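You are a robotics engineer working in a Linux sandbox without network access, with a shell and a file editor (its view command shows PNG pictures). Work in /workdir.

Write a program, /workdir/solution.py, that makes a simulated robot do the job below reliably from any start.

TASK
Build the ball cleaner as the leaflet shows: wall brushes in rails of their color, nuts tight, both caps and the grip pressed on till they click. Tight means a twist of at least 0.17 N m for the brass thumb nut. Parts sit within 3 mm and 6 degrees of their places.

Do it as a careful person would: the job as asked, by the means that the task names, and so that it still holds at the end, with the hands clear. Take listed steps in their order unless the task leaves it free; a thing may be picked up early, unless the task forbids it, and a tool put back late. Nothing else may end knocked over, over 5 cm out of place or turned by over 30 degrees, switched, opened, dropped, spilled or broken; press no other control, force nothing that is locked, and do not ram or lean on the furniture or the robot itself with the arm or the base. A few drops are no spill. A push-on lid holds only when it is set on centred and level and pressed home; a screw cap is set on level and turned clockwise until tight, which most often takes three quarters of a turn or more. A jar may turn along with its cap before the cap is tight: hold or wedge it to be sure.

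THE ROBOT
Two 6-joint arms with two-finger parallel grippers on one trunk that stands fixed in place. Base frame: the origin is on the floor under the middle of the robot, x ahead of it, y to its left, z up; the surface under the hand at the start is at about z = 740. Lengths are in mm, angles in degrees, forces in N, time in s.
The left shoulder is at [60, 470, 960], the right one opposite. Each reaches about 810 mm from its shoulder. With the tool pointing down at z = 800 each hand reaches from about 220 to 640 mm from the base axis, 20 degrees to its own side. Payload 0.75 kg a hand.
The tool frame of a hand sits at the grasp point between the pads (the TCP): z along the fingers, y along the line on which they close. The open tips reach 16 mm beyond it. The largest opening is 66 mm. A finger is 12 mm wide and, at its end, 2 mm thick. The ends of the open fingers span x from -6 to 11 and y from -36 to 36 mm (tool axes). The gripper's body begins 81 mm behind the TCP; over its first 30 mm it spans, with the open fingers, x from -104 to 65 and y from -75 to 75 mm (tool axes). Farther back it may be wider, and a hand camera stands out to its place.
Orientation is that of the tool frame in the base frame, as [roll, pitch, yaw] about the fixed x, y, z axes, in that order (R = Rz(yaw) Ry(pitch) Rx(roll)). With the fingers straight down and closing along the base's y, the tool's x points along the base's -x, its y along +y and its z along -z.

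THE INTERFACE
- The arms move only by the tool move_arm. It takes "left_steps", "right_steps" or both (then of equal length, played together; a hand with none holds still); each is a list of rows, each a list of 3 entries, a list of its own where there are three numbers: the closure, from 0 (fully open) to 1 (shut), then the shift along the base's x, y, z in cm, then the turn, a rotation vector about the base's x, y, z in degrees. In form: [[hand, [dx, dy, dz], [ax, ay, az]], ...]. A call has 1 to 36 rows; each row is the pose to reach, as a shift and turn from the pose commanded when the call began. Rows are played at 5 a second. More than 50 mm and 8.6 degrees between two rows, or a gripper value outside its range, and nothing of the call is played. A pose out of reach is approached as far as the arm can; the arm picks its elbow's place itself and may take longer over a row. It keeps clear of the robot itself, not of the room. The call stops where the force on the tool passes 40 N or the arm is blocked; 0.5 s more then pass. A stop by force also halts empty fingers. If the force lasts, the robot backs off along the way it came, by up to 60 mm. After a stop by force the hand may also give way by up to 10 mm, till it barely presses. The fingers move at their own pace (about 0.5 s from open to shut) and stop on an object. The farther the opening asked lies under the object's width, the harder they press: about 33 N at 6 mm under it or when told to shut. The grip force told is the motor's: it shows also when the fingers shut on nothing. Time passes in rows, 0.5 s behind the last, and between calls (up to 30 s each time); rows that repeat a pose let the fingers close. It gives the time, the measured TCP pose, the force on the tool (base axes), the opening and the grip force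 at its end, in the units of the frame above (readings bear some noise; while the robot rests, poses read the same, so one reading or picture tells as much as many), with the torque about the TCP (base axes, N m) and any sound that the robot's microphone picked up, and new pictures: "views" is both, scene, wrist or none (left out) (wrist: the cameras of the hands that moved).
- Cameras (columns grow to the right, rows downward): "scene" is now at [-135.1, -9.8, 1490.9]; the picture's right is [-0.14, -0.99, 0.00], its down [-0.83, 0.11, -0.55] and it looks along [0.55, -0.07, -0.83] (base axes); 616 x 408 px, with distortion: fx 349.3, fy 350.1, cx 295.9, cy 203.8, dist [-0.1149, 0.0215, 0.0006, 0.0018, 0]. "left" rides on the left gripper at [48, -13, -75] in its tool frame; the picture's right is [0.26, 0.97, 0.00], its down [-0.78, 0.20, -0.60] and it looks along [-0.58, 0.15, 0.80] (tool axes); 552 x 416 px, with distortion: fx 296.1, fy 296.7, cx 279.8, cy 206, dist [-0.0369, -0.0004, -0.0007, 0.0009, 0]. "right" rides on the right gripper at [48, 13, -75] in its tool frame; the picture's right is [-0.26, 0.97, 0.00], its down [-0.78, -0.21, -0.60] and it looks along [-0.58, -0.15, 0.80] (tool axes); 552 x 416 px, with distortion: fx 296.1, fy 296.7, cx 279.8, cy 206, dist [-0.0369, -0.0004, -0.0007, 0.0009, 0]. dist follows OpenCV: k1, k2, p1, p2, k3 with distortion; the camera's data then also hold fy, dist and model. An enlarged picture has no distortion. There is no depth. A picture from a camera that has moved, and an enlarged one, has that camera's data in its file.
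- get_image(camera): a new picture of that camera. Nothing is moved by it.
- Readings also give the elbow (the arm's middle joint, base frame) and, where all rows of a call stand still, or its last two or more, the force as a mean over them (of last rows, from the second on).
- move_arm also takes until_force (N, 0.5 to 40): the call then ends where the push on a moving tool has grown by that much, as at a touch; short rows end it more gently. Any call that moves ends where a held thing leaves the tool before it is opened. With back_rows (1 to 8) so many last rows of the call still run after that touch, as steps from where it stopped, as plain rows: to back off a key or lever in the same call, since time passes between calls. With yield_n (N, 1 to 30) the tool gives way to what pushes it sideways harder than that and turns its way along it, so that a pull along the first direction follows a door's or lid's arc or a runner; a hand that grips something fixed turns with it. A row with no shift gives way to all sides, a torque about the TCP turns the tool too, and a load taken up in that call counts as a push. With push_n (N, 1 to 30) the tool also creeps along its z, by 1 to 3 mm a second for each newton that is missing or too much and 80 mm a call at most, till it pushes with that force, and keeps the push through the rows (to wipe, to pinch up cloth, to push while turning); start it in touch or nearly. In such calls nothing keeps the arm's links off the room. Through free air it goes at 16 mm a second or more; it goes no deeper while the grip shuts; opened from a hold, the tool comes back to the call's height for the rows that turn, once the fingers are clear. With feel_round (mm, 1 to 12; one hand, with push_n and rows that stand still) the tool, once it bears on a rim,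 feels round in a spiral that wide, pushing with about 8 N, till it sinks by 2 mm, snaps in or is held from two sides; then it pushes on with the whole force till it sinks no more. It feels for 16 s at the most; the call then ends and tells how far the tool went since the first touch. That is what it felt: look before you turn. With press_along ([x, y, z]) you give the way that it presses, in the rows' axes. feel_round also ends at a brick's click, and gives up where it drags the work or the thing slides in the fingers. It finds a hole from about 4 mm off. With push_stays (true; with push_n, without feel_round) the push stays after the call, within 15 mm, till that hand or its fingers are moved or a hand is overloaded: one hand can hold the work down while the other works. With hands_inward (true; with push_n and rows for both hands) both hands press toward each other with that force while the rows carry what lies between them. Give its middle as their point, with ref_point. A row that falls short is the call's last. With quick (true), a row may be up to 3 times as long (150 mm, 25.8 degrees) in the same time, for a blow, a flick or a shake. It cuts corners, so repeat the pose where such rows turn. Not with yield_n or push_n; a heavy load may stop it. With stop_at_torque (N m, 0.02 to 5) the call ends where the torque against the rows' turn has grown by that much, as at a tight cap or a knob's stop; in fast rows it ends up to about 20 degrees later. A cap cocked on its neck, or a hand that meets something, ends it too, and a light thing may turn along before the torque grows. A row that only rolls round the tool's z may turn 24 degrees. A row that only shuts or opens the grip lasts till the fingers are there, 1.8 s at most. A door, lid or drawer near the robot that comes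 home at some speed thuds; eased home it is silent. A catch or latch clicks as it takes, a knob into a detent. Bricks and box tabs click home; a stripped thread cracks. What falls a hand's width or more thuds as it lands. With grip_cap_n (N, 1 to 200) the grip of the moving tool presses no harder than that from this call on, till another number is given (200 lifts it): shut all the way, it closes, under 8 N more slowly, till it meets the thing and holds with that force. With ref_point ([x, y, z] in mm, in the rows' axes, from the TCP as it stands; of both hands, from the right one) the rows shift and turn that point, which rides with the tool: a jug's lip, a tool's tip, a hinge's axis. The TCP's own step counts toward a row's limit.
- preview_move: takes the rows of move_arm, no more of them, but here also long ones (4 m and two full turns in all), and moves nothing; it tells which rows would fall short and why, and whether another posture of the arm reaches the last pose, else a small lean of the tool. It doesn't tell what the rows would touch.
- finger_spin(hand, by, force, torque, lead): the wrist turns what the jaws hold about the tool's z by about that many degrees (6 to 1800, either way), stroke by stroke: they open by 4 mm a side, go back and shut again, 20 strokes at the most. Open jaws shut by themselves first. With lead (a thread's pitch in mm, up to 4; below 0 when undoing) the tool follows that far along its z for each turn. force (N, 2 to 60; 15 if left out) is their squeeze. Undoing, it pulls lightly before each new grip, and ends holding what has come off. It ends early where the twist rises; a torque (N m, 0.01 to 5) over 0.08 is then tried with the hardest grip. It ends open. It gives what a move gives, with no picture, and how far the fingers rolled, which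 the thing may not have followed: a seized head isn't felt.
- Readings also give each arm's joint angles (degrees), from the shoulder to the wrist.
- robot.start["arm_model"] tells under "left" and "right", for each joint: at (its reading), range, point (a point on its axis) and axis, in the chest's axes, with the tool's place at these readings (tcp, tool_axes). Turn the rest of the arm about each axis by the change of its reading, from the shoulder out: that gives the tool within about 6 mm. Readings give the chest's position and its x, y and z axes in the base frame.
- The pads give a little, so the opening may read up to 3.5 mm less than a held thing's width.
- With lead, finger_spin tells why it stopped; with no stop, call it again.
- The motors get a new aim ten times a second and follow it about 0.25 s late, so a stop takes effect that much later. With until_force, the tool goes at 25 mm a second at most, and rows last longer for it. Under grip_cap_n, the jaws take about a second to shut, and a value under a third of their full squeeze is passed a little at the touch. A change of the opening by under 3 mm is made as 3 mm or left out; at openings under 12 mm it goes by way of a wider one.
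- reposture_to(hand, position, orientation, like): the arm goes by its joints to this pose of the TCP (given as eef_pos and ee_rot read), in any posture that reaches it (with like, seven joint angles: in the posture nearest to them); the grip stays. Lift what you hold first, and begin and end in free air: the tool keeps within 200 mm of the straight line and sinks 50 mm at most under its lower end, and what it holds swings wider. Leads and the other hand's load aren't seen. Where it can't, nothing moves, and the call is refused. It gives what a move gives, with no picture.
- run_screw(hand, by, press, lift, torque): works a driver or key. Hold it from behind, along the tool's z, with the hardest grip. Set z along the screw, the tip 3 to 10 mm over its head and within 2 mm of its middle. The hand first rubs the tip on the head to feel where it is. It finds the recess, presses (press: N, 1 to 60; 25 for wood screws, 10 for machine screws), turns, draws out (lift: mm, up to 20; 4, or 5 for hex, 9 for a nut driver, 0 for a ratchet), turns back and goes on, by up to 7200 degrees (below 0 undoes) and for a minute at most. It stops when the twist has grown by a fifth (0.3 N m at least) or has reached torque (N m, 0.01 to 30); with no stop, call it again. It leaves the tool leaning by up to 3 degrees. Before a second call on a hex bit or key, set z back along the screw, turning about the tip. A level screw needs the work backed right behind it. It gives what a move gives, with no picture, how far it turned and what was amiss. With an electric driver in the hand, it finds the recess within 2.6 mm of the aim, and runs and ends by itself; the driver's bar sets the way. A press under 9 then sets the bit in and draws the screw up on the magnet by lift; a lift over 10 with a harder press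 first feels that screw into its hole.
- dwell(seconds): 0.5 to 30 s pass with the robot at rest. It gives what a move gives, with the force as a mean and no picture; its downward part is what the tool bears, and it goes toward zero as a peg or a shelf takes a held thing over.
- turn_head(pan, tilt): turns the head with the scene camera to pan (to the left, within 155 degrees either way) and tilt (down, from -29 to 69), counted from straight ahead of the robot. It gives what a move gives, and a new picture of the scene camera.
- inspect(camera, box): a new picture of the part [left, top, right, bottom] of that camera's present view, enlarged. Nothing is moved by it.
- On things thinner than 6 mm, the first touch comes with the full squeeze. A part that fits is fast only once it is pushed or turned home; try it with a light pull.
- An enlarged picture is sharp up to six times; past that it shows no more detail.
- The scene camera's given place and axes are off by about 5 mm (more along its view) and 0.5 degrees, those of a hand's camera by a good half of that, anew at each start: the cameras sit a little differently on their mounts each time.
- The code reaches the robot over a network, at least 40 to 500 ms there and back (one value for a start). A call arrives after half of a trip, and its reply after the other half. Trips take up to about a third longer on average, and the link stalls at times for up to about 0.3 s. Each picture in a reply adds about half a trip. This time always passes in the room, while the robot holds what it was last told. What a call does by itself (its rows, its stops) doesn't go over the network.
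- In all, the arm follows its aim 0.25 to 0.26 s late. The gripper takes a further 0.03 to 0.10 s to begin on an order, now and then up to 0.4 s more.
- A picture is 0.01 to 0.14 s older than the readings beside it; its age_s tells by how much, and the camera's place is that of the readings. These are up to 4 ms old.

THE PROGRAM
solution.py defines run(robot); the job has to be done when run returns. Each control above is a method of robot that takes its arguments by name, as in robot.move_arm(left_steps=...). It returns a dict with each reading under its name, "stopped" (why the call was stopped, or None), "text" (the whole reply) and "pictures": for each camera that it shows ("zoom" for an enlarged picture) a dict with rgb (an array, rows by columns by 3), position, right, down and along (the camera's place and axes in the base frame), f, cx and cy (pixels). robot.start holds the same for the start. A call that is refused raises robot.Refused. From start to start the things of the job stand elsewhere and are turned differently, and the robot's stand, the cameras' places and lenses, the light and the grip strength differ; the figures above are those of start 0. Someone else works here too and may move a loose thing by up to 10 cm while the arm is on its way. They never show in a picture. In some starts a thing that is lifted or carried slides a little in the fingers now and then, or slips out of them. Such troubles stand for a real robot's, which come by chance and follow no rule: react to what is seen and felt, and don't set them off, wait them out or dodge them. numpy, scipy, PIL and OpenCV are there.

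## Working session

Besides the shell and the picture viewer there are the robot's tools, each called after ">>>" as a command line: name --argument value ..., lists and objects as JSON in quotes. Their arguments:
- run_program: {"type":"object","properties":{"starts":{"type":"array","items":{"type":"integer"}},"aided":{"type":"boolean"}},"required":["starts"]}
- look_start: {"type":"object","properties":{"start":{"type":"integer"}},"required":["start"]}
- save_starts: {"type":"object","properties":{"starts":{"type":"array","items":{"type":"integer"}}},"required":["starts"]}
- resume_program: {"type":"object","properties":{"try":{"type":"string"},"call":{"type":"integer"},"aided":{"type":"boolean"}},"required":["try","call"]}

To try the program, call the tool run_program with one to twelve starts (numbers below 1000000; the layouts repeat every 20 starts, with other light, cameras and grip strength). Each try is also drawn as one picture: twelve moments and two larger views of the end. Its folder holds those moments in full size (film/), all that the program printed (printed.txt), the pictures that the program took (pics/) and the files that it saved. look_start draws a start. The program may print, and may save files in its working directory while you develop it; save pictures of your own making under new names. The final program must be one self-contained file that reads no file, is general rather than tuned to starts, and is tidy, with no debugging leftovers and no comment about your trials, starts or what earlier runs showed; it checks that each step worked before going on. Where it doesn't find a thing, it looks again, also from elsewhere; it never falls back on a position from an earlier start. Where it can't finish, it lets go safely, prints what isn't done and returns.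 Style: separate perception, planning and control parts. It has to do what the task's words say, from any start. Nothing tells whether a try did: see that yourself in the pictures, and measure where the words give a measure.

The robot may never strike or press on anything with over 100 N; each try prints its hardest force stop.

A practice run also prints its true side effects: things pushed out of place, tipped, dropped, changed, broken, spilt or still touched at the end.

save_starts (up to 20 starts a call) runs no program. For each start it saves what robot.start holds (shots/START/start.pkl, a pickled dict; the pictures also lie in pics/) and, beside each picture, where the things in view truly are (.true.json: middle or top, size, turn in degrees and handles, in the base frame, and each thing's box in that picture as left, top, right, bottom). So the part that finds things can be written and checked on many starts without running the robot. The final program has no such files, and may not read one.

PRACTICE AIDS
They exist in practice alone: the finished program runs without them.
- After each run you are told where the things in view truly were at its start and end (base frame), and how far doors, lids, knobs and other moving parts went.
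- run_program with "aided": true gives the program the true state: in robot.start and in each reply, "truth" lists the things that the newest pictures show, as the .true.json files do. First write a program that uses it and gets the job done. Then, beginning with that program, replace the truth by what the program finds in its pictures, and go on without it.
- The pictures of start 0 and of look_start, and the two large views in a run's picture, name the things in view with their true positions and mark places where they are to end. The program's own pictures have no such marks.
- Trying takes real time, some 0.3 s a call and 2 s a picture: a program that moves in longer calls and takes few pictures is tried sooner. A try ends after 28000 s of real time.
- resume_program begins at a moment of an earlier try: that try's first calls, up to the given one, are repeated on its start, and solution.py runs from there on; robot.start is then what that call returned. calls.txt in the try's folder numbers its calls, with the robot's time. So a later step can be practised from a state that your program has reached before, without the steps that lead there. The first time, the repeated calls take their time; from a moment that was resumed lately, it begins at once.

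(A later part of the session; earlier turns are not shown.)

```bash
cd /workdir && cat src/f_control.py src/g_skills.py
```

```text
# =============================================================================
# Control: moving two soft arms
# =============================================================================

FULL_SQUEEZE = 200


class Arm:
    """One arm: its readings, its estimated tool and camera, and the aim that its motors hold.

    A joint sags from its aim and rests anywhere within a friction band, so the aim has to lead it.
    Each move also scatters a little, so where the aim lies is learnt over several moves.
    """

    BAND = np.array([0.23, 0.74, 0.35, 0.04, 0.12, 0.17])
    SCATTER = 0.12
    SAG = np.array([0, 0.23, 0.2, 1.3, 1.3, 0]) / 100
    STIFFNESS = np.array([1.35, 3.9, 3.8, 0.8, 1.0, 0.25])
    READ_STIFFNESS = np.array([1.5, 2.0, 2.0, 0.45, 0.45, 0.25])
    REACH = 588.0

    def __init__(self, side, start, belief):
        self.side, self.sign = side, 1 if side == "left" else -1
        chest = pose(start["chest position"], np.transpose(start["chest axes"]))
        self.chain = Chain(start["arm_model"][side], chest)
        self.shoulder = self.chain.points[1]
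        self.linkage = Linkage(belief, self.chain, self.chain.rest)
        self.read(start)
        self.tool = Frame(belief, self.linkage, np.eye(4), spread(1.5, 1.5, 2, 0.5, 0.5, 0.5))
        mount = inverse(self.reading) @ Picture(start["pictures"][side]).read
        self.camera = Frame(belief, self.tool, mount, spread(3, 3, 3, 0.4, 0.4, 0.4))
        self.opening = self.width
        self.lose_aim()

    def read(self, reply):
        def value(name):
            return np.array(reply[f"{self.side}_{name}"], float)

        self.reading = pose(value("eef_pos"), Rotation.from_euler("xyz", value("ee_rot"), True).as_matrix())
        self.force, self.torque = value("force"), value("torque")
        self.width, self.squeeze = float(value("grip_width")), float(value("gripper_force"))
        rounded_joints = value("joint angles")[Chain.JOINTS]
        joints = self.chain.solve(self.reading, rounded_joints)
        self.joints = rounded_joints if joints is None else joints
        self.linkage.read(self.joints)

    @property
    def closure(self):
        return float(np.clip(1 - self.opening / OPEN, 0, 1))

    def lose_aim(self):
        """Guesses the aim anew after the robot has changed it by itself."""
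        self.aim, self.unsure = self.joints + self.slack(), np.full(6, 0.4 ** 2)

    def learn_aim(self, moved, lead):
        """Takes in a free move: each joint that slid trails the aim by its lead."""
        slid = (np.abs(moved) > 0.1) & (np.abs(lead) > 0.01)
        slack = np.where(slid, lead, np.clip(self.aim - self.joints, -self.BAND, self.BAND))
        self.unsure = self.unsure + (0.02 + 0.01 * np.linalg.norm(moved[:5])) ** 2
        gain = self.unsure / (self.unsure + self.SCATTER ** 2)
        self.aim = self.aim + gain * (self.joints + slack - self.aim)
        self.unsure *= 1 - gain * slid

    def tool_at(self, joints):
        return self.chain.links(self.linkage.true_joints(joints))[0] @ self.tool.local

    def stretch(self, goal):
        """How far the wrist is from the shoulder with the tool at this pose."""
        return np.linalg.norm(apply(goal, (0, 0, -200)) - self.shoulder)

    def posture(self, goal, near=None):
        """Joint readings that put the tool truly at this pose, or None."""
        joints = self.linkage.solve(goal @ inverse(self.tool.local), self.chain.guess(goal) if near is None else near)
        if near is None and joints is not None:
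            joints[5] = wrap(joints[5])
        low, high = self.chain.limits.T
        margin = 1 if near is None else -1
        return joints if joints is not None and np.all((joints > low + margin) & (joints < high - margin)) else None

    def line(self, goal, start=None, partly=False):
        """Postures along a straight way of the tool from a posture to a pose, or `partly` as far as it goes."""
        way = [self.joints if start is None else start]
        first = self.tool_at(way[0])
        twist = pose_twist(inverse(first) @ goal)
        count = int(max(np.linalg.norm(twist[:3]) / 12, np.linalg.norm(twist[3:]) / 8)) + 1
        for share in np.arange(1, count + 1) / count:
            joints = self.posture(first @ twist_pose(share * twist), way[-1])
            if joints is None and not partly:
                raise Mishap(f"the {self.side} arm cannot reach {goal[:3, 3].round()}")
            way.append(way[-1] if joints is None else joints)
        return way

    def effort(self, way, speed):
        """How many rows each stretch of a way needs at a speed in mm for each row."""
        tools = [self.chain.links(joints)[0] for joints in way]
        steps = np.array([pose_twist(inverse(a) @ b) for a, b in zip(tools, tools[1:])])
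        return np.maximum(np.linalg.norm(steps[:, :3], axis=1) / speed,
                          np.linalg.norm(steps[:, 3:], axis=1) / min(7.0, speed / 2.5)) + 1e-6

    def paced(self, way, speed):
        """One posture for each row, starting and ending gently."""
        rows = np.r_[0, np.cumsum(self.effort(way, speed))]
        count = int(np.ceil(rows[-1] + 1.5))
        paces = np.minimum(1, np.minimum(np.arange(count) + 1, np.arange(count)[::-1] + 0.5) / 2)
        marks = np.cumsum(paces) / paces.sum() * rows[-1]
        return np.column_stack([np.interp(marks, rows, column) for column in np.transpose(way)])

    def leading(self, postures):
        """The aims that draw the joints through these postures against their friction."""
        aims, lead, resting = [], np.zeros(6), self.joints
        for joints in postures:
            moving = np.abs(joints - resting) > 0.05
            lead = np.where(moving, np.sign(joints - resting) * self.BAND, lead)
            resting = np.where(moving, joints, resting)
            aims.append(joints + lead)
        return aims

    def straining(self, force):
        """How far the aim must lie beyond the joints to push with a force."""
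        tool, points, axes = self.chain.links(self.joints)
        bend = np.cross(axes, tool[:3, 3] - points) @ force / 1000 / self.STIFFNESS
        return bend + np.clip(bend, -self.BAND, self.BAND)

    def slack(self):
        """How far the aim lies from the joints, as the force reading tells."""
        points, axes = self.chain.links(self.joints)[1:]
        torques = np.r_[np.cross(axes, points[4] - points)[:3] @ self.force / 1000, axes[3:] @ self.torque]
        return -torques / self.READ_STIFFNESS

    def rows(self, aims):
        """The aims as rows of move_arm."""
        start, *tools = (self.chain.links(aim - self.SAG * self.chain.levers(aim))[0] for aim in [self.aim, *aims])
        return [[self.closure, ((tool - start)[:3, 3] / 10).tolist(),
                 turn_vector(tool[:3, :3] @ start[:3, :3].T).tolist()] for tool in tools]

    def lumps(self):
        """The arm and the hand as lumps that can hide things, with their poses."""
        points = self.chain.links(self.joints)[1]
        limbs = [(Wedge(np.vstack([points[a] + 38 * CUBE, points[b] + 38 * CUBE])), np.eye(4))
                 for a, b in ((1, 2), (2, 4))]
        return limbs + [(lump, self.tool.pose) for lump in PALM]


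class Body:
    """The robot's controls; every reply updates both arms and the count of parts that clicked home."""

    def __init__(self, robot, belief):
        self.robot = robot
        self.left, self.right = self.arms = [Arm(side, robot.start, belief) for side in ("left", "right")]
        self.clicks = 0

    def call(self, control, **arguments):
        try:
            reply = getattr(self.robot, control)(**arguments)
        except self.robot.Refused as refusal:
            raise Mishap(f"{control} was refused: {refusal}") from refusal
        if "left_eef_pos" in reply:
            for arm in self.arms:
                arm.read(reply)
        heard = str(reply.get("heard"))
        self.clicks += heard.count("snap") + heard.count("click") - heard.count("pop")
        return reply

    def play(self, tracks, **limits):
        """Plays a list of aims for each arm; returns why they were stopped, or None."""
        length = max(len(aims) for aims in tracks.values())
        tracks = {arm: list(aims) + [aims[-1]] * (length - len(aims)) for arm, aims in tracks.items()}
        first, stopped = 0, None
        while first < length and not stopped:
            last = min(length, first + 36)
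            reply = self.call("move_arm", **{f"{arm.side}_steps": arm.rows(aims[first:last])
                                             for arm, aims in tracks.items()}, **limits)
            stopped = reply["stopped"] or ("out of reach" if "out of reach" in reply["text"] else None)
            for arm, aims in tracks.items():
                arm.aim = aims[last - 1]
                if stopped:
                    arm.lose_aim()
            first = last
        return stopped

    def follow(self, ways, speed, free=True):
        """Draws the arms along ways of postures, through `free` air or not; returns why they were stopped."""
        tracks = {arm: arm.leading(arm.paced(way, speed)) for arm, way in ways.items()}
        before = {arm: arm.joints for arm in ways}
        stopped = self.play(tracks)
        if free and not stopped:
            for arm, way in ways.items():
                arm.learn_aim(arm.joints - before[arm], tracks[arm][-1] - way[-1])
        return stopped

    def strain(self, arm, aim):
        """Eases the aim of an arm that bears on something to a new one."""
        return self.play({arm: [*np.linspace(arm.aim, aim, 5)[1:], aim]})

    def grip(self, arm, opening):
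        """Opens or shuts a hand that stands still."""
        arm.opening = min(opening, OPEN)
        self.play({arm: [arm.aim] * 3}, grip_cap_n=FULL_SQUEEZE)

    def roll(self, arm, aim, angle, pace=22, **limits):
        """Waits for the fingers, takes up an aim and rolls the wrist to an angle; returns why it was stopped."""
        count = int(abs(angle - aim[5]) / pace) + 2
        return self.play({arm: [arm.aim, *np.linspace(aim, np.r_[aim[:5], angle], count)]}, **limits)


# =============================================================================
# Control: moves that are guided by pictures
# =============================================================================

# Sideways offsets at which a part is tried on its seat, one after another.
PROBES = np.array([(0, 0)] * 3 + [polar(0.5 + 0.07 * i, 137.5 * i) for i in range(9)])
PRESS_FORCES = (10, 15, 19, 23, 28, 33)
ROLL, STROKES, NUT_SQUEEZE, NUT_TORQUE = 160, 16, 14, 0.22
NEAREST_AIM = 222.0
CLEARANCE = 22.0


class Skills:
    """Carrying, taking, setting in, pressing and screwing, on top of the arms and the scene."""

    def __init__(self, body, scene):
        self.body, self.scene = body, scene

    def held(self, arm):
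        return next((thing for thing in self.scene.things if thing.parent is arm.tool), None)

    def holder(self, part):
        return next((arm for arm in self.body.arms if part.parent is arm.tool), None)

    def outline(self, arm):
        """Points of the fingertips and of what they hold, in the tool's frame."""
        tips = np.array([(3, side * (arm.width / 2 + 3), 17) for side in (-1, 1)])
        part = self.held(arm)
        return tips if part is None else np.vstack([tips, apply(inverse(arm.tool.pose), part.corners)])

    def bulk(self, arm):
        return np.vstack([self.outline(arm)] + [lump.vertices for lump in PALM])

    def raised(self, arm, goal, lowest):
        """A pose over `goal` with all of the hand and its load above a height, drawn in to stay in reach."""
        goal = lifted(goal, max(0, lowest - apply(goal, self.bulk(arm))[:, 2].min()))
        while arm.stretch(goal) > arm.REACH:
            inward = (arm.shoulder - apply(goal, (0, 0, -200))) * (1, 1, 0)
            goal = pose(3 * inward / np.linalg.norm(inward)) @ goal
        return goal

    def route(self, arm, goal):
        """Postures that take the hand up, over all that stands on its way, and down to a pose."""
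        end = arm.posture(goal)
        if end is None:
            raise Mishap(f"the {arm.side} arm cannot reach {goal[:3, 3].round()}")
        swept = np.vstack([apply(arm.tool_at(joints), self.bulk(arm)) for joints in np.linspace(arm.joints, end, 20)])
        lowest = self.scene.table.pose[2, 3] + CLEARANCE
        for thing in self.scene.things:
            corners = thing.corners
            near = np.all((swept > corners.min(0) - 45)[:, :2] & (swept < corners.max(0) + 45)[:, :2], axis=1)
            if thing.parent is not arm.tool and np.any(near & (swept[:, 2] < corners[:, 2].max() + 60)):
                lowest = max(lowest, corners[:, 2].max() + CLEARANCE)
        rise = arm.line(self.raised(arm, arm.tool.pose, lowest), partly=True)
        sink = arm.line(self.raised(arm, goal, lowest), end, partly=True)[::-1]
        middle = [arm.posture(self.raised(arm, arm.tool_at(joints), lowest), joints)
                  for joints in np.linspace(rise[-1], sink[0], 16)[1:-1]]
        return rise + [joints for joints in middle if joints is not None] + sink

    def parking(self, arms):
        """Ways to the side of the table for those of some arms that are not there."""
        goals = {arm: hand_pose((340, arm.sign * 540, 960)) for arm in arms}
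        return {arm: self.route(arm, goal) for arm, goal in goals.items()
                if np.linalg.norm((arm.tool.pose - goal)[:3, 3]) > 60}

    def move(self, ways, speed=32, free=True):
        """Follows ways, and checks that nothing stopped the arms and that they still hold their loads."""
        stopped = self.body.follow(ways, speed, free) if ways else None
        for arm in ways:
            part = self.held(arm)
            if part is not None and (arm.width < part.grasp.width - 6 or "left the tool" in str(stopped)):
                part.lose()
                raise Mishap(f"the {part.name} slipped out of the fingers")
        if stopped:
            raise Mishap(f"a move was stopped: {stopped}")

    def park(self):
        """Lets go of what the hands only pinch, and takes them out of the way."""
        for arm in self.body.arms:
            if self.held(arm) is None and arm.opening < arm.width - 1:
                self.body.grip(arm, arm.width + 10)
        self.move(self.parking(self.body.arms))

    def travel(self, arm, goal):
        """Takes a hand to a pose, with the other one out of its way."""
        ways = self.parking([other for other in self.body.arms if other is not arm])
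        if arm.sign * goal[1, 3] < 120:
            self.move(ways)
            ways = {}
        self.move({arm: self.route(arm, goal), **ways})

    def settle(self, arm, goal, within=1.0, tries=3):
        """Goes straight to a pose and trims until the fingertips and their load are there within some mm."""
        points = self.outline(arm)
        for _ in range(tries):
            miss = apply(goal, points) - apply(arm.tool.pose, points)
            if np.linalg.norm(miss * (1, 1, 0.4), axis=1).max() < within:
                return
            self.move({arm: arm.line(goal)}, 12)
            if (arm.tool.pose - goal)[2, 3] > 3 and arm.force[2] > 9:
                arm.lose_aim()
                raise Mishap("something is in the way")

    def rise(self, arm, height):
        self.move({arm: arm.line(self.raised(arm, lifted(arm.tool.pose, height), 0), partly=True)}, 12)

    def look(self, arm, *things):
        """Measures things with what they stand on; the head helps with large loads and where the hand fails."""
        base, target, load = things[0].root, things[-1], self.held(arm)
        order = list(dict.fromkeys([base, *self.scene.turning_with(things[0]), *things]))
        shot = self.scene.hand_shot(arm)
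        views = [{thing: self.scene.measure(shot, thing) for thing in order}]
        if False in (views[0][base], views[0][target]) or target is load and load.size > 200:
            shot = self.scene.zoom(np.vstack([thing.corners for thing in order]))
            views.append({thing: self.scene.measure(shot, thing) for thing in order})
        if base is self.scene.tub and not views[0][base] and views[-1][base] is False:
            raise Mishap("the tub is not where it was")
        if not any(view[target] for view in views) and any(view[target] is False for view in views):
            if target is load:
                load.loosen(load.doubt)
            else:
                target.miss()
            raise Mishap(f"the {target.name} is not where it was")

    def peer(self, arm, goal):
        """A picture from an empty hand at a pose."""
        arm.opening = OPEN
        self.travel(arm, goal)
        shot = self.scene.hand_shot(arm)
        for base in self.scene.things:
            if base.name in BASES:
                self.scene.measure(shot, base)
        return shot

    def approach(self, arm, thing, grasp):
        """Brings the fingers just over a thing, looking at it on the way."""
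        arm.opening = grasp.opening
        above = np.clip(thing.top - (thing.pose @ grasp.frame)[2, 3], -6, 14) + 12
        self.travel(arm, lifted(thing.pose @ grasp.tool, above + 25))
        self.look(arm, thing)
        self.settle(arm, lifted(thing.pose @ grasp.tool, above), 1.5)
        self.look(arm, thing)
        thing.grasp = grasp

    def check_hold(self, arm, thing):
        if abs(arm.width + 1.3 - thing.grasp.width) > 4:
            thing.miss()
            raise Mishap(f"the fingers missed the {thing.name}")

    def pinch(self, arm, thing):
        """Shuts the fingers on a thing that they have approached."""
        self.settle(arm, thing.pose @ thing.grasp.tool, 1.2)
        self.body.grip(arm, 0)
        thing.root.loosen(standing(1.5, 0.5))
        self.check_hold(arm, thing)

    def take(self, arm, part):
        """Takes a part and lifts it straight up, off what holds it."""
        self.pinch(arm, part)
        part.ride_on(arm.tool)
        grasp = part.grasp
        part.doubt = carried(grasp.frame, spread(3, 0.3, 3, 1, 6, 2))
        part.loosen(carried(grasp.frame, spread(0.7, 3, 0.7, 3, 1.5, 3 if grasp.flat else 1)))
        off = pose_twist(inverse(grasp.frame) @ grasp.tool @ part.local @ grasp.frame)
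        fixed = [1, 3, 5] if grasp.flat else [1, 3]
        part.constrain(adjoint(inverse(grasp.frame))[fixed], -off[fixed], [0.25, 0.7, 1.0][:len(fixed)])
        arm.unsure += 0.15 ** 2
        self.rise(arm, 28)
        self.look(arm, part)

    def lower(self, arm, part, place, aside=(0, 0)):
        """Lowers a held part in short steps, so that it never bears hard on anything; returns its offset."""
        lowest = place.leave - 3
        while True:
            height = max(place.offset_of(part)[2] - 7, lowest)
            self.move({arm: arm.line(place.tool_for(part, height, aside))}, 5, free=False)
            if place.offset_of(part)[2] > height + 2.2 or height == lowest:
                return place.offset_of(part)

    def insert(self, arm, part, place):
        """Brings a held part over its seat and down into it; where it catches, it is lifted and tried anew."""
        self.travel(arm, place.tool_for(part, place.entry + HOVER))
        part.loosen(0.03 * part.doubt)
        self.look(arm, place.base, part)
        height, drift = place.entry, np.zeros(2)
        for count, probe in enumerate(PROBES):
            if count % 3 == 0:
                self.move({arm: arm.line(place.tool_for(part, height + 6))}, 12)
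                part.loosen(0.03 * part.doubt if count else 0)
                self.look(arm, place.base, part)
            aside = probe - drift if height > place.entry - 4 else np.zeros(2)
            self.move({arm: arm.line(place.tool_for(part, height + 2.5, aside))}, 12)
            offset = self.lower(arm, part, place, aside)
            if offset[2] < place.leave + 2.5:
                return
            height = min(offset[2], place.entry + 3)
            drift += (offset[:2] - aside - drift) / (count + 2)
        raise Mishap(f"the {part.name} does not go in")

    def set_down(self, arm, part, place):
        """Lays a held part on the table."""
        self.travel(arm, place.tool_for(part, 25))
        self.look(arm, part)
        self.settle(arm, place.tool_for(part, 7), 1.5)
        self.lower(arm, part, place)
        self.release(arm, part, place)
        part.doubt = carried(pose(rotation=place.seat[:3, :3].T), standing(4, 3))

    def back_off(self, arm, thing):
        """Opens the fingers round a thing, rises clear of it and looks at it."""
        self.body.grip(arm, thing.grasp.width + 8)
        self.rise(arm, min(thing.top - apply(arm.tool.pose, PINCH)[2], 20) + 25)
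        self.look(arm, thing)

    def release(self, arm, part, place):
        """Lets go of a part at a place, and measures how it sits."""
        yaw = 2 if part.period else 0.01
        part.put(place.base, place.seat, spread(0.7, 0.7, 2 + place.leave / 4, 1, 1, yaw))
        part.doubt = spread(2, 2, 4 + place.leave / 2, 3, 3, 2.5 * yaw)
        part.root.loosen(standing(0.7, 0.3))
        self.back_off(arm, part)
        part.doubt = spread(0.5, 0.5, 0.5, 2, 2, 1.5 * yaw)

    def bear_down(self, arm, part, touch):
        """Pushes straight down from a pose, harder and harder, until a part clicks home."""
        clicks = self.body.clicks
        self.move({arm: arm.line(lifted(touch, -2))}, 5, free=False)
        for force in PRESS_FORCES:
            posture = arm.line(lifted(touch, (arm.tool.pose - touch)[2, 3]))[-1]
            if self.body.clicks > clicks or self.body.strain(arm, posture + arm.straining((0, 0, -force))):
                break
        part.fast |= self.body.clicks > clicks
        self.body.strain(arm, arm.joints)
        part.root.loosen(standing(0.7, 0.3))

    def poke(self, arm, part, grasp):
        """Presses on the top of a part with shut fingers."""
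        self.approach(arm, part, grasp)
        touch = part.pose @ grasp.tool
        self.settle(arm, lifted(touch, 4), 0.8)
        self.bear_down(arm, part, touch)
        part.loosen(spread(0.5, 0.5, 3, 1, 1, 0.01))
        self.rise(arm, 25)

    def steer(self, arm, grip, grasp, press):
        """Pinches the grip, presses it down its pin if told to, and points the crank as in the leaflet."""
        self.approach(arm, grip, grasp)
        self.pinch(arm, grip)
        crank, rotor = grip.parent, grip.parent.parent
        if press:
            self.bear_down(arm, grip, arm.tool.pose)
            grip.shift(pose((0, 0, CRANK_TOP - grip.local[2, 3])))
        rotor.shift(upright(yaw=-yaw_of(rotor.local @ crank.local)))
        for _ in range(2):
            self.move({arm: arm.line(grip.pose @ grasp.tool)}, 5, free=False)
        rotor.loosen(spread(0.3, 0.3, 0.3, 1, 1, 2))
        crank.loosen(spread(0.3, 0.3, 0.5, 1.5, 0.5, 1))
        grip.loosen(spread(0.2, 0.2, 1.5, 0.5, 0.5, 0.01))
        self.back_off(arm, grip)

    def stroke(self, arm, nut, place):
        """Rolls the open hand back round a nut, and turns the nut on; tells whether it held against that."""
        arm.opening = nut.grasp.width + 10
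        self.body.roll(arm, arm.aim, -ROLL, grip_cap_n=FULL_SQUEEZE)
        self.look(arm, nut)
        yaw = yaw_of(inverse(place.pose) @ arm.tool.pose @ inverse(nut.grasp.tool))
        goal = place.pose @ upright(z=np.clip(place.offset_of(nut)[2], 0, place.leave), yaw=yaw) @ nut.grasp.tool
        self.settle(arm, goal, 0.8, 2)
        arm.opening = 0
        sinking = arm.leading(arm.line(lifted(goal, -1.5)))[-1]
        stopped = self.body.roll(arm, sinking, ROLL, grip_cap_n=NUT_SQUEEZE, stop_at_torque=NUT_TORQUE)
        self.check_hold(arm, nut)
        nut.loosen(spread(0.1, 0.1, 1, 0.3, 0.3, 0.01))
        nut.root.loosen(standing(0.5, 0.3))
        return bool(stopped)

    def prove(self, arm):
        """Twists a pinched nut slowly; tells whether it takes the torque that makes it tight."""
        return bool(self.body.roll(arm, arm.aim, min(arm.aim[5] + 50, ROLL + 10), 2, stop_at_torque=NUT_TORQUE))

    def screw(self, arm, nut, grasp, place):
        """Turns a nut down its stud in strokes of the wrist; tells whether it got tight."""
        self.approach(arm, nut, grasp)
        tight = any(self.stroke(arm, nut, place) and self.prove(arm) for _ in range(STROKES))
        self.body.strain(arm, arm.joints)
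        self.back_off(arm, nut)
        return tight and place.offset_of(nut)[2] < 2.5

    def draw(self, arm, tool):
        """Draws what the fingers pinch to a pose, leading it by as much as it lags, and lets the arm go slack."""
        lag = np.zeros(6)
        for _ in range(4):
            aims = [joints + lag for joints in arm.paced(arm.line(tool), 12)]
            aims = [aim for aim in aims if arm.chain.links(aim)[0][0, 3] > NEAREST_AIM]
            if not aims or self.body.play({arm: aims}) or np.linalg.norm((arm.tool.pose - tool)[:2, 3]) < 5:
                break
            lag = 0.9 * (arm.aim - arm.joints)
        self.body.strain(arm, arm.joints)

    def drag(self, arm, tub, grasp, goal):
        """Slides the tub over the table."""
        self.approach(arm, tub, grasp)
        self.pinch(arm, tub)
        self.draw(arm, goal @ grasp.tool)
        moved = inverse(tub.parent.pose) @ arm.tool.pose @ inverse(grasp.tool)
        tub.put(tub.parent, upright(*moved[:2, 3], 0, yaw_of(moved)), standing(8, 6))
        self.back_off(arm, tub)
```

```bash
cd /workdir && cat src/h_job.py; cat dev/harness.py dev/common.py dev/p1.py dev/ed.py
```

```text
# =============================================================================
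# The job: the leaflet's steps, each checked and tried again where needed
# =============================================================================

HEAD_ANGLES = [(0, 46), (14, 54), (-14, 54), (0, 38)]
TRIES = 8


class Job:
    """Builds the ball cleaner; `fitted` lists the parts that are done, each with its step."""

    def __init__(self, robot):
        belief = Belief()
        self.body = Body(robot, belief)
        self.scene = Scene(self.body, belief)
        self.planner = Planner(self.body.arms, self.scene)
        self.skills = Skills(self.body, self.scene)
        self.fitted = []

    def views(self, last):
        """Yields shots with the area to search in each: round a spot and all over, from the head and the hands."""
        for area in [Area(last, (130, 130))] + TILES:
            yield self.scene.zoom(on_table(area, 30), 25), area
        tub = self.scene.tub.pose[:2, 3]
        spots = [last, tub] + [tub + polar(140, angle) for angle in (0, 90, -90)] \
            + [board.pose[:2, 3] for board in self.scene.named("board")]
        for arm, goal, spot in self.planner.lookouts(spots):
            yield self.skills.peer(arm, goal), Area(spot, (110, 110))

    def find(self, thing, seats):
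        """Clears the view, checks where all things are, and searches for one that is missing."""
        last = thing.pose[:2, 3]
        hints = [seat for seat in seats if np.linalg.norm(seat[:2, 3] - last) < 20]
        for angles in HEAD_ANGLES[:2]:
            self.skills.park()
            self.scene.turn_head(*angles)
            self.scene.survey()
            if thing.parent or any(self.scene.hunt(thing, *view, hints) for view in self.views(last)):
                return
        raise Halt(f"the {thing.name} is nowhere to be seen")

    def persist(self, action, thing, step=None):
        """Does something with a thing, and tries it again after a mishap."""
        mishap = None
        for _ in range(TRIES):
            try:
                if mishap or not thing.parent:
                    self.find(thing, self.planner.sitting_poses(thing, step) if step else [])
                return action(thing, step) if step else action(thing)
            except Mishap as trouble:
                print(f"Trouble: {trouble}.")
                mishap = trouble
        raise Halt(mishap)

    def fetch(self, tub):
        """Draws the tub to the workplace: by its wall, and the last bit by its post."""
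        goal = self.scene.table.pose @ WORKPLACE
        if np.linalg.norm((tub.pose - goal)[:2, 3]) > 80:
            arm, grasp = self.planner.hold(tub, TUB_BY_WALL)
            self.skills.drag(arm, tub, grasp, goal)
        for _ in range(2):
            if np.linalg.norm((tub.pose - goal)[:2, 3]) > 12:
                arm, grasp = self.planner.hold(tub, TUB_BY_POST)
                self.skills.drag(arm, tub, grasp, pose(goal[:3, 3], tub.pose[:3, :3]))

    def carry(self, part, step):
        """Takes a part to its seat, or to a stop on the way; a close look at it may end that early."""
        arm = self.skills.holder(part)
        if arm is None:
            arm, grasp = self.planner.pick(part, step)
            self.skills.approach(arm, part, grasp)
            if self.planner.seat_of(part, step) \
                    or part.name in LOOKALIKES and self.scene.realign(self.scene.hand_shot(arm), part):
                return
            self.skills.take(arm, part)
        place = self.planner.place(arm, part, self.planner.seats(part, step))
        if place.base is self.scene.table:
            self.skills.set_down(arm, part, place)
        else:
            clicks = self.body.clicks
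            self.skills.insert(arm, part, place)
            part.fast = self.body.clicks > clicks
            self.skills.release(arm, part, place)

    def press_home(self, part):
        """Presses a part on, and any other one that has come off meanwhile, until all have clicked."""
        pressed = [part] + [other for other, step in self.fitted[::-1] if step.finish == "pressed" and other is not part]
        for target in pressed[:1] + pressed:
            if self.body.clicks < len(pressed) and target.name == "grip":
                arm, grasp = self.planner.hold(target, swivels(target))
                self.skills.steer(arm, target, grasp, press=True)
            elif self.body.clicks < len(pressed):
                arm, grasp = self.planner.hold(target, pokes(target))
                self.skills.poke(arm, target, grasp)
        if self.body.clicks < len(pressed):
            raise Mishap(f"the {part.name} does not click")

    def point_crank(self, grip, within):
        """Turns the crank by its grip until it points as in the leaflet."""
        for _ in range(3):
            if abs(yaw_of(inverse(self.scene.tub.pose) @ grip.parent.pose)) > within:
                arm, grasp = self.planner.hold(grip, swivels(grip))
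                self.skills.steer(arm, grip, grasp, press=False)

    def fit(self, part, step):
        """Does what is still to do for a step."""
        for _ in range(5):
            if not part.fast and (self.skills.holder(part) or not self.planner.seat_of(part, step)):
                self.carry(part, step)
        if not part.fast:
            place = self.planner.seat_of(part, step)
            if place is None:
                raise Mishap(f"the {part.name} does not sit right")
            part.ride_on(place.base)
            if step.finish == "screwed":
                arm, grasp = self.planner.hold(part, SPINS)
                part.fast = self.skills.screw(arm, part, grasp, place)
                if not part.fast:
                    raise Mishap(f"the {part.name} does not get tight")
        if step.finish == "pressed":
            self.press_home(part)
        if part.name == "grip":
            self.point_crank(part, 2.5)

    def do(self, step):
        spare = [part for part in self.scene.kit
                 if part.name == step.part and all(part is not other for other, _ in self.fitted)]
        part = max(spare, key=lambda part: part.pose[0, 3] if part.parent else 0)
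        self.persist(self.fit, part, step)
        self.fitted.append((part, step))

    def prepare(self):
        """Finds the kit, from more sides as long as something is missing, and brings the tub within reach."""
        for arm in self.body.arms:
            self.scene.calibrate(arm, Picture(self.body.robot.start["pictures"][arm.side]))
        self.skills.park()
        for angles in HEAD_ANGLES:
            self.scene.turn_head(*angles)
            self.scene.survey()
            if not self.scene.missing:
                break
        self.persist(self.fetch, self.scene.tub)

    def build(self):
        self.prepare()
        for step in LEAFLET:
            self.do(step)
        self.skills.park()

    def wind_up(self):
        """Sets down what is still held, and takes the hands out of the way."""
        for _ in range(3):
            try:
                for arm in self.body.arms:
                    part = self.skills.held(arm)
                    if part is not None:
                        self.skills.set_down(arm, part, self.planner.place(arm, part, []))
                self.skills.park()
                return
            except Halt as trouble:
                print(f"Trouble: {trouble}.")


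def run(robot):
    job = Job(robot)
    try:
        job.build()
        print("The ball cleaner is built.")
    except Halt as reason:
        job.wind_up()
        print(f"Stopped: {reason}. Not done: {', '.join(step.part for step in LEAFLET[len(job.fitted):])}.")
# ---- development harness ----
import pickle, os, sys, time as _time, json, traceback
np.set_printoptions(precision=2, suppress=True, linewidth=170)
LOG = []
CAP = [1e9]
class TimeUp(Exception): pass
class Recorder:
    def __init__(s, robot):
        s._r = robot; s.start = robot.start; s.Refused = robot.Refused; s.n = 0; s.time = robot.start.get('time'); s.truth = robot.start.get('truth')
    def __getattr__(s, name):
        def f(**kw):
            if s.time > CAP[0]: raise TimeUp()
            r = getattr(s._r, name)(**kw); s.n += 1; s.time = r.get('time', s.time); s.truth = r.get('truth', s.truth)
            LOG.append(dict(n=s.n, name=name, args=kw, reply={k: ({c: {a: b for a, b in p.items() if a != 'rgb'} for c, p in v.items()} if k == 'pictures' else v) for k, v in r.items()}))
            extra = [l for l in r['text'].splitlines() if not l.startswith(('time', 'left_', 'right_', 'chest', 'head', 'left joints', 'right joints', 'stops so far'))]
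            if name not in ('inspect', 'get_image', 'turn_head') and (extra or r['stopped']): say('   >>', name, r['stopped'], '||', ' | '.join(extra)[:700])
            return r
        return f
REC = None
_out = []
def say(*a):
    _out.append(f"[{REC.n} {REC.time}] " + ' '.join(str(x) for x in a))
def overlay(pic, members, T, bl, col, im=None, scale=2):
    if im is None: im = cv2.resize(np.ascontiguousarray(pic.rgb[:, :, ::-1]), None, fx=scale, fy=scale, interpolation=cv2.INTER_CUBIC)
    o = Outline(pic, members, T, bl, limit=1500)
    if len(o):
        for u, v in pic.project(apply(T, o.points)):
            cv2.circle(im, (int(((u + .5) * scale - .5) * 4), int(((v + .5) * scale - .5) * 4)), 4, col, -1, cv2.LINE_AA, 2)
    return im
_match = Scene.match
_ims = {}
FITS = []
def match(self, shot, frame, members, blockers, least, doubt=None):
    t0 = _time.process_time()
    prior = frame.seen_from(shot.camera)[0]
    f = _match(self, shot, frame, members, blockers, least, doubt)
    name = getattr(frame, 'name', 'fingers'); cam = 'scene' if shot.camera is self.head else [a.side for a in self.body.arms if a.camera is shot.camera][0]
    tw = pose_twist(inverse(prior) @ f.pose)
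    say(f"  fit {cam} {name}{'+' if len(members) > 1 else ''} share {f.share:.2f} n {f.count} twist {tw.round(1)} {_time.process_time() - t0:.1f}s", '' if f.share >= least else 'REJECTED')
    key = f"{REC.n:03d}_{cam}"
    im = overlay(shot.picture, members, f.pose, blockers, ((255, 0, 255) if len(members) > 1 else (0, 255, 255)) if f.share >= least else (0, 0, 255), _ims.get(key))
    _ims.clear(); _ims[key] = im
    cv2.imwrite(f"o_{key}.jpg", im, [cv2.IMWRITE_JPEG_QUALITY, 88])
    FITS.append(dict(n=REC.n, cam=cam, name=name, pose=f.pose, cov=f.cov, share=f.share, joints={a.side: a.joints for a in self.body.arms}, aim={a.side: a.aim for a in self.body.arms}, width={a.side: a.width for a in self.body.arms}, world=frame.pose, campose=shot.camera.pose, group=len(members)))
    return f
Scene.match = match
def truth_pose(t):
    yaw = t['yaw'] + 90; c = np.array(t['centre'], float); n = t['name']
    name = {'ball cleaner tub': 'tub', 'round floor brush': 'floor brush', 'paddle rotor': 'rotor', 'teal bushing': 'bushing', 'ball cleaner lid': 'lid', 'crank arm': 'crank', 'brass thumb nut': 'nut', 'green port cap': 'port cap', 'black shaft cap': 'shaft cap', 'red crank grip': 'grip'}.get(n, n)
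    if 'grip' in n: name = 'grip'
    if name not in KINDS: return None, None
    m = KINDS[name].model; mid = (m.low + m.high) / 2
    if name == 'rotor': mid = np.array([-10.2, 0, 44])
    T = upright(0, 0, 0, yaw); T[:3, 3] = c - apply(T, mid)
    return name, T
def dev_run(robot, main):
    global REC
    REC = Recorder(robot)
    try: main(REC)
    except TimeUp: say('TIME UP')
    except BaseException as e:
        say('EXC', traceback.format_exc()[-1500:]); print(traceback.format_exc()[-600:])
    finally:
        pickle.dump(dict(log=LOG, fits=FITS, start={k: v for k, v in robot.start.items() if k != 'pictures'}), open('log.pkl', 'wb'))
        open('say.txt', 'w').write('\n'.join(_out) + '\n')
_follow = Body.follow
def follow(self, ways, speed, free=True):
    r = _follow(self, ways, speed, free)
    for a, w in ways.items():
        say(f"move {a.side[0]} by {(a.tool_at(w[-1]) - a.tool_at(w[0]))[:3,3].round(1)} off {(a.tool.pose - a.tool_at(w[-1]))[:3,3].round(1)} Fz {a.force[2]} w {a.width}" + ('' if free else ' C'))
    return r
Body.follow = follow
_grip = Body.grip
def grip(self, a, opening):
    _grip(self, a, opening); say('grip', a.side, a.opening, '->', a.width, a.squeeze, a.force)
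Body.grip = grip
_strain = Body.strain
def strain(self, a, aim):
    r = _strain(self, a, aim); say('  strain', a.tool.pose[:3, 3].round(1), 'F', a.force, 'T', a.torque, 'w', a.width, 'clicks', self.clicks); return r
Body.strain = strain
_roll = Body.roll
def roll(self, a, aim, angle, pace=22, **k):
    r = _roll(self, a, aim, angle, pace, **k); say('  ROLL to', round(angle, 1), 'STOP' if r else '', 'J7', a.joints[5].round(1), 'aim', a.aim[5].round(1), 'pos', a.tool.pose[:3, 3].round(1), 'F', a.force, 'T', a.torque, 'w', a.width, a.squeeze); return r
Body.roll = roll
def truths():
    out = []
    for t in REC.truth or []:
        n, T = truth_pose(t)
        if n: out.append((n, T, t))
    return out
def say_truth(scene, *names):
    T = truths(); tub = [p for n, p, _ in T if n == 'tub']
    for n, p, t in T:
        if n in names:
            q = inverse(tub[0]) @ p if tub and n != 'tub' else p
            if n == 'tub' or not tub or np.linalg.norm(q[:2, 3]) < 130: say('   TRUTH', n, q[:3, 3].round(1), round(yaw_of(q), 1), {k: v for k, v in t.items() if k not in ('name', 'centre', 'yaw', 'box', 'camera', 'size')})
_lower = Skills.lower
def lower(self, arm, part, place, aside=(0, 0)):
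    say('  before lower', pose_twist(inverse(place.pose) @ part.pose).round(1), 'aside', np.round(aside, 1))
    h = _lower(self, arm, part, place, aside)
    say('  LOWERED', part.name, h.round(1), pose_twist(inverse(place.pose) @ part.pose)[3:].round(1), 'F', arm.force)
    return h
Skills.lower = lower
_approach = Skills.approach
def approach(self, arm, part, grasp):
    t = part.pose @ grasp.tool
    say('===== APPROACH', part.name, arm.side, grasp.frame[:3, 3].round(), 'yaw', round(yaw_of(grasp.frame)), 'lean', round(180 - tilt_of(grasp.tool)), 'tilt', round(180 - tilt_of(t)), 'w', grasp.width, 'at', part.pose[:3, 3].round())
    _approach(self, arm, part, grasp)
Skills.approach = approach
_take = Skills.take
def take(self, arm, part):
    _take(self, arm, part); say('  in hand', pose_twist(part.grasp.tool @ part.local).round(1))
Skills.take = take
_release = Skills.release
def release(self, arm, part, place):
    try: _release(self, arm, part, place)
    finally:
        say('  RELEASED', part.name, pose_twist(inverse(place.pose) @ part.pose).round(1)); say_truth(self.scene, part.name, 'rotor' if place.base is not part.root else '')
Skills.release = release
_steer = Skills.steer
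def steer(self, arm, grip, grasp, press):
    crank = grip.parent
    try: _steer(self, arm, grip, grasp, press)
    finally:
        say('  STEERED', press, 'clicks', self.body.clicks, 'crank', pose_twist(inverse(self.scene.tub.pose) @ crank.pose).round(1), 'grip', pose_twist(grip.local).round(1)); say_truth(self.scene, 'rotor', 'crank', 'grip')
Skills.steer = steer
_screw = Skills.screw
def screw(self, arm, nut, grasp, place):
    r = _screw(self, arm, nut, grasp, place); say('  SCREWED', r, place.offset_of(nut).round(1)); say_truth(self.scene, 'nut', 'tub'); return r
Skills.screw = screw
_drag = Skills.drag
def drag(self, arm, tub, grasp, goal):
    _drag(self, arm, tub, grasp, goal); say('  DRAGGED', tub.pose[:3, 3].round(1), round(yaw_of(tub.pose), 1)); say_truth(self.scene, 'tub')
Skills.drag = drag
_survey = Scene.survey
def survey(self):
    t0 = _time.process_time(); _survey(self)
    say('SURVEY', f'{_time.process_time() - t0:.0f}s', 'missing', [t.name for t in self.missing], '; '.join(f"{t.name} {t.pose[:3, 3].round()} {yaw_of(t.pose):.0f}" for t in self.things if not t.rides_on(self.tub)))
Scene.survey = survey
_accept = Scene.accept
def accept(self, thing, sightings):
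    top = sorted(sightings, key=lambda s: -s.score)[:4]
    say('  SIGHT', thing.name, ' | '.join(f"{s.score:.2f} {s.ground[:3, 3].round()} y{yaw_of(s.ground):.0f} t{tilt_of(s.stance.rest):.0f}" for s in top))
    return _accept(self, thing, sightings)
Scene.accept = accept
_realign = Scene.realign
def realign(self, shot, thing):
    r = _realign(self, shot, thing); say('  REALIGN', r); return r
Scene.realign = realign
_mishap = Halt.__init__
def mishap(self, *a):
    _mishap(self, *a); say('MISHAP' if isinstance(self, Mishap) else 'HALT', *a)
Halt.__init__ = mishap
def layout(robot):
    d = [np.abs(np.array(pickle.load(open(f'/workdir/shots/{i}/start.pkl', 'rb'))['left_eef_pos']) - robot.start['left_eef_pos']).sum() for i in range(20)]
    return int(np.argmin(d))
def steps(*names):
    return [next(s for s in LEAFLET if s.part == n) for n in names]
def finish(job):
    job.skills.park(); tub = job.scene.tub; job.scene.measure(job.scene.zoom(np.vstack([tub.corners, tub.corners + 50 * UP])), tub); say_truth(job.scene, *KIT)
final_run = run
def run(robot): dev_run(robot, main)
exec(open('dev/off.py').read())
class Fake: start=pickle.load(open('shots/0/start.pkl','rb'))
tiny=np.eye(6)*1e-4
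def desc(arm,g): return f'{arm.side[0]}{round(180-tilt_of(g.tool))*(1 if g.tool[:3,2]@g.frame[:3,0]>=-1e-6 else -1)}'
def setup():
    job=Job(Fake()); sc=job.scene
    for n,T in LAY+RAY:
        next(t for t in sc.kit if t.name==n and not t.parent).put(sc.table,inverse(sc.table.pose)@T,tiny)
    return job
def bring(job,part,step,verbose=False):
    P=job.planner; sc=job.scene; out=[]
    for i in range(4):
        t=time.time()
        try:
            arm,g=P.pick(part,step); a=arm.posture(part.pose@g.tool); part.grasp=g; pl=P.place(arm,part,P.seats(part,step))
        except Halt as e: return out+['FAIL']
        b=arm.posture(lifted(pl.pose@g.tool,pl.leave))
        if verbose: print(f'{part.name:16s} {desc(arm,g)} spot {np.round(g.frame[:3,3])} yaw {yaw_of(g.frame):.0f} J {a.round()} {b.round()} to {pl.pose[:3,3].round()} {yaw_of(pl.seat):.0f}  {time.time()-t:.1f}s')
        out.append(desc(arm,g)+(f'*{tilt_of(pl.seat):.0f}' if pl.base is sc.table else '')+(f'[{time.time()-t:.0f}s]' if time.time()-t>3 else ''))
        part.put(pl.base,pl.seat,tiny)
        if pl.base is not sc.table: assert P.seat_of(part,step); return out
    return out+['LOOP']
def trial(x,y,yaw,verbose=False,drops=0):
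    job=setup(); sc=job.scene; P=job.planner
    tub=sc.tub; out=[]; rng=np.random.default_rng(1)
    for far in ((520,10),(543,27),(620,-60),(335,-35)):
        tub.put(sc.table,upright(*far,0,0),tiny); out.append(desc(*P.hold(tub,TUB_BY_WALL if far[0]>400 else TUB_BY_POST)))
    tub.put(sc.table,upright(x,y,0,yaw),tiny)
    for step in LEAFLET:
        part=max([p for p in sc.named(step.part) if not p.rides_on(tub)],key=lambda p:p.pose[0,3])
        home=part.local.copy()
        for rest in rests(part.name) if drops else ():
            res=[]
            while len(res)<drops:
                s=rng.uniform(0,0.7); spot=home[:2,3]*(1-s)+s*np.array([x,y])+rng.normal(0,35,2)
                part.put(None,home,tiny)
                T=upright(*spot,sc.support(spot[None],sc.named('board')).max(),rng.uniform(0,360))@rest
                pts=apply(T,part.model.points)
                if any(o.name!='board' and np.any(np.all((apply(inverse(o.pose),pts)>o.model.low-3)&(apply(inverse(o.pose),pts)<o.model.high+3),axis=1)) for o in sc.things): continue
                part.put(sc.table,inverse(sc.table.pose)@T,tiny); res.append(','.join(bring(job,part,step)))
            print(f'{part.name:16s} rest {tilt_of(rest):.0f}:',' '.join(res),flush=True)
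        part.put(sc.table,home,tiny)
        out+=bring(job,part,step,verbose)
        if part.name=='grip': out.append('('+desc(*P.hold(part,swivels(part)))+')')
        elif step.finish=='pressed': out.append('('+desc(*P.hold(part,pokes(part)))+')')
        elif step.finish=='screwed': out.append('('+desc(*P.hold(part,SPINS))+')')
    print(x,y,yaw,' '.join(out))
    if verbose: print([(a.side,s.round()) for a,g,s in P.lookouts([np.array(s,float) for s in ((x,y),(x+140,y),(x,y+140),(x,y-140),(570,300),(570,-280),(680,0),(700,400))])])
for a in sys.argv[1:]: trial(*eval(a))
def edit(p, *pairs):
    s=open(p).read()
    for a,b in pairs:
        assert s.count(a)==1,(p,a,s.count(a))
        s=s.replace(a,b)
    open(p,'w').write(s)
def between(p,a,b=None):
    s=open(p).read(); i=s.index(a); return s[i:s.index(b,i)] if b else s[i:]
```

```bash
cd /workdir && cat dev/off.py dev/replay.py dev/x8.py dev/s8.py dev/x9.py; ls runs/011_start0 | head -30; ls runs/011_start0/pics | head -30
```

```text
import glob,json,pickle,time,sys,os
for f in sorted(glob.glob('/workdir/src/*.py')): exec(compile(open(f).read(),f,'exec'))
np.set_printoptions(precision=2,suppress=True,linewidth=170)
def load(f):
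    j=json.load(open(f[:-4]+'.json')); j['rgb']=cv2.imread(f)[:,:,::-1].copy(); return Picture(j)
def camcov(Tcb,st,sr):
    A=adjoint(inverse(Tcb)); return A@spread(st,st,st,sr,sr,sr)@A.T
def draw(pic,items,scale=2,box=None,gamma=0.8):
    im=(255*(pic.rgb[:,:,::-1]/255.)**gamma).astype(np.uint8)
    x0,y0,x1,y1=box or (0,0,*pic.size)
    im=cv2.resize(im[y0:y1,x0:x1],None,fx=scale,fy=scale,interpolation=cv2.INTER_CUBIC)
    for members,T,bl,col in items:
        o=Outline(pic,members,T,bl,limit=3000)
        for u,v in pic.project(apply(T,o.points)):
            cv2.circle(im,(int(((u-x0+.5)*scale-.5)*4),int(((v-y0+.5)*scale-.5)*4)),4,col,-1,cv2.LINE_AA,2)
    return im
LAY=[('board',upright(570,300,740)),('floor brush',upright(605,362,749)),('seal ring',upright(605,362,761)),('rotor',upright(478,300,749,60)),('bushing',upright(472,405,749))]+[(('red','blue')[i%2]+' wall brush',upright(465+70*i,185,749)) for i in range(4)]
RAY=[('board',upright(570,-280,740)),('lid',upright(605,-342,761)),('crank',upright(465,-245.5,749)),('port cap',upright(472,-168,749)),('shaft cap',upright(530,-218,749)),('grip',upright(470,-390,749))]+[('nut',upright(545+65*i,-155,749)) for i in range(3)]
exec(open('dev/off.py').read())
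class Replay:
    """Replays a run's replies in order."""
    class Refused(Exception): pass
    def __init__(s, run):
        s.run = run; D = pickle.load(open(f'{run}/log.pkl', 'rb')); s.log = D['log']; s.i = 0
        s.files = sorted(f for f in glob.glob(f'{run}/pics/*.png') if not os.path.basename(f).startswith('000'))
        k = 0
        for e in s.log:
            for c, p in (e['reply'].get('pictures') or {}).items():
                p['file'] = s.files[k]; k += 1
        s.start = dict(D['start']); s.start['pictures'] = {}
        for c in ('scene', 'left', 'right'):
            j = json.load(open(f'{run}/pics/000_{c}.json')); j['rgb'] = cv2.imread(f'{run}/pics/000_{c}.png')[:, :, ::-1].copy(); s.start['pictures'][c] = j
    def reply(s, i):
        r = s.log[i]['reply']
        for p in (r.get('pictures') or {}).values(): p['rgb'] = cv2.imread(p['file'])[:, :, ::-1].copy()
        return r
    def __getattr__(s, name):
        def f(**kw):
            assert s.log[s.i]['name'] == name, (s.i, name, s.log[s.i]['name']); s.i += 1
            return s.reply(s.i - 1)
        return f
K = [0]
_insert = Skills.insert
def insert(self, arm, part, place):
    self.place = place; self.part = part
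    if part.name in ('nut', 'grip', 'port cap', 'shaft cap'):
        keep = PROBES[:]; del PROBES[9:]
        try: _insert(self, arm, part, place._replace(leave=place.leave - 1))
        except Mishap as m:
            if 'does not go in' not in str(m): raise
            for i in range(6):
                off = inverse(place.pose) @ part.pose
                if np.linalg.norm(off[:2, 3]) < 0.7: break
                self.move({arm: arm.line(place.tool_for(part, off[2, 3] + 3))}, 12)
                self.move({arm: arm.line(place.tool_for(part, off[2, 3] - 1))}, 5, free=False)
        finally: PROBES[:] = keep
        self.look(arm, place.base, part); say('  seen at', pose_twist(inverse(place.pose) @ part.pose).round(1)); say_truth(self.scene, part.name)
    else: _insert(self, arm, part, place)
Skills.insert = insert
def tell(self, arm, tag):
    say('  spun', tag, pose_twist(inverse(self.place.pose) @ self.part.pose).round(1), 'F', arm.force, 'T', arm.torque, 'w', arm.width, 'J7', arm.joints[5].round())
    self.scene.hand_shot(arm); say_truth(self.scene, 'nut')
def own(self, arm):
    s = np.sign(arm.chain.forward(arm.joints)[1][5, 5]); e = np.eye(6)[5]; step = 20
    for stroke in range(7):
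        self.move({arm: arm.line(lifted(arm.tool.pose, -2))}, 5, free=False)
        for half in range(2):
            span = min(150, 155 - s * arm.aim[5])
            if span < 20: break
            try: stopped = self.body.play({arm: [arm.aim + e * s * a for a in np.linspace(0, span, int(span / step) + 2)[1:]]}, stop_at_torque=0.22)
            except self.body.robot.Refused as r: say('REFUSED', r); step = 8; continue
            tell(self, arm, f'own {stroke} {span:.0f} {stopped}')
            if stopped:
                for more in (0.5, 0.5, 0.5):
                    self.body.play({arm: [arm.aim + e * s * more] * 4}); say('   more', arm.torque, arm.joints[5].round(2), arm.aim[5].round(2))
                return True
        self.body.strain(arm, arm.joints); self.body.grip(arm, 33)
        span = s * arm.aim[5] + 145
        self.body.play({arm: [arm.aim - e * s * a for a in np.linspace(0, span, int(span / step) + 2)[1:]]})
        self.body.grip(arm, 0)
        if arm.width < 15: return False
    return False
def screw(self, arm):
    if K[0] in (2, 3, 9): return own(self, arm)
    args = {0: dict(force=15, lead=1.0), 1: dict(force=15, lead=1.0), 4: dict(force=15), 5: dict(force=25, lead=1.25)}[K[0]]
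    for i in range(5):
        reply = self.body.call("finger_spin", hand=arm.side, by=720, torque=NUT_TORQUE, **args)
        arm.lose_aim(); arm.opening = arm.width
        tell(self, arm, args)
        if reply["stopped"] or "tight" in reply["text"] or "twist" in reply["text"]: return True
    return False
Skills.screw = screw
Job.TRIES = 2
def main(robot):
    k = K[0] = layout(robot); job = Job(robot); say('layout', k); CAP[0] = 500
    job.prepare(); checkpoint('drag', job)
    A = ['seal ring', 'lid', 'nut', 'port cap', 'nut']; B = ['floor brush', 'rotor', 'seal ring', 'lid', 'bushing', 'crank', 'shaft cap', 'grip']
    C = ['floor brush'] + ['red wall brush', 'blue wall brush'] * 2 + ['seal ring', 'lid', 'port cap']
    todo = A if k < 6 else B if k < 9 else ['seal ring', 'lid', 'port cap', 'nut', 'nut'] if k == 9 else C
    for step in steps(*todo):
        try: job.do(step)
        except Halt as h:
            say('HALT', h)
            if step.part not in ('nut', 'port cap', 'shaft cap') or any(job.skills.held(a) for a in job.body.arms): break
    finish(job)
exec(open('dev/replay.py').read())
for k in map(int, sys.argv[1:]):
    rb = Replay(f'runs/011_start{k}'); job = Job(rb); sc = job.scene
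    job.body.call('move_arm'); sc.turn_head(0, 46); shot = Shot(sc.overview, sc.head)
    sc.comb(shot, TABLE, sc.kit[:3]); sc.review(sc.tub)
    shots = [Shot(Picture(rb.reply(i)['pictures']['zoom']), sc.head) for i in range(3, 12) if rb.log[i]['name'] == 'inspect']
    print('start', k, [b.pose[:2, 3].round() for b in sc.named('board')])
    views = []
    for b in sc.named('board'):
        sh = max(shots, key=lambda s: s.picture.shows(apply(inverse(sc.head.pose), grid(Area(b.pose[:2,3],(140,160)),20)@np.eye(2,3)+(0,0,749))).mean()); print('  board', sc.measure(sh, b)); views.append((sh, Area(b.pose[:2, 3], np.ptp(b.corners, axis=0)[:2] / 2)))
    for t in sc.missing:
        t0 = time.time(); c = sorted([e for sh, ar in views for e in sc.candidates(sh, t, ar)], key=lambda e: -e[0])
        print(f'  {t.name:16s} {time.time()-t0:.1f}s', ' | '.join(f"{e[1][0,3]:.0f},{e[1][1,3]:.0f},{yaw_of(e[1]):.0f} c{e[2]:.2f} s{e[3]:.2f} b{e[4]:.2f} ={e[0]:.2f}" for e in c[:3]))
        if c: sc.rest(t, c[0][1]); sc.measure(views[int(np.argmin([np.linalg.norm(c[0][1][:2,3]-v[1].middle) for v in views]))][0], t)
def main(robot):
    job = Job(robot); body = job.body; arm = body.right
    def tell(tag, r): print(tag, r, 'J', arm.joints.round(1), 'aim', arm.aim.round(1), 'w', arm.width, arm.squeeze, 't', REC.time)
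    arm.opening = 35
    tell('a', body.roll(arm, arm.aim, -160, grip_cap_n=200))
    for k in range(2):
        try:
            arm.opening = 0
            sinking = arm.leading(arm.line(lifted(arm.tool.pose, -1.5)))[-1]
            tell('b', body.roll(arm, sinking, 160, grip_cap_n=14, stop_at_torque=0.22))
            arm.opening = 35
            tell('c', body.roll(arm, arm.aim, -160, grip_cap_n=200))
        except Mishap as m: print(m)
    try:
        rows = arm.rows(np.linspace(arm.aim, np.r_[arm.aim[:5], 160], 7)[1:]); t = REC.time
        body.call('move_arm', right_steps=rows, quick=True); arm.aim[5] = 160; tell('quick', REC.time - t)
    except Mishap as m: print(m)
def run(robot): dev_run(robot, main)
calls.txt
ck_035_drag.pkl
ck_062_seal_ring.pkl
ck_090_lid.pkl
film
film.png
log.pkl
o_000_left.jpg
o_000_right.jpg
o_002_scene.jpg
o_003_scene.jpg
o_004_scene.jpg
o_005_scene.jpg
o_007_left.jpg
o_009_left.jpg
o_019_left.jpg
o_022_right.jpg
o_025_right.jpg
o_035_right.jpg
o_037_left.jpg
o_039_left.jpg
o_046_left.jpg
o_046_scene.jpg
o_049_left.jpg
o_049_scene.jpg
o_053_left.jpg
o_053_scene.jpg
o_062_left.jpg
o_064_right.jpg
o_068_right.jpg
000_left.json
000_left.png
000_right.json
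000_right.png
000_scene.json
000_scene.png
002_scene.json
002_scene.png
003_zoom.json
003_zoom.png
004_zoom.json
004_zoom.png
005_zoom.json
005_zoom.png
009_left.json
009_left.png
011_left.json
011_left.png
024_left.json
024_left.png
029_right.json
029_right.png
032_right.json
032_right.png
045_right.json
045_right.png
048_left.json
048_left.png
050_left.json
050_left.png
```

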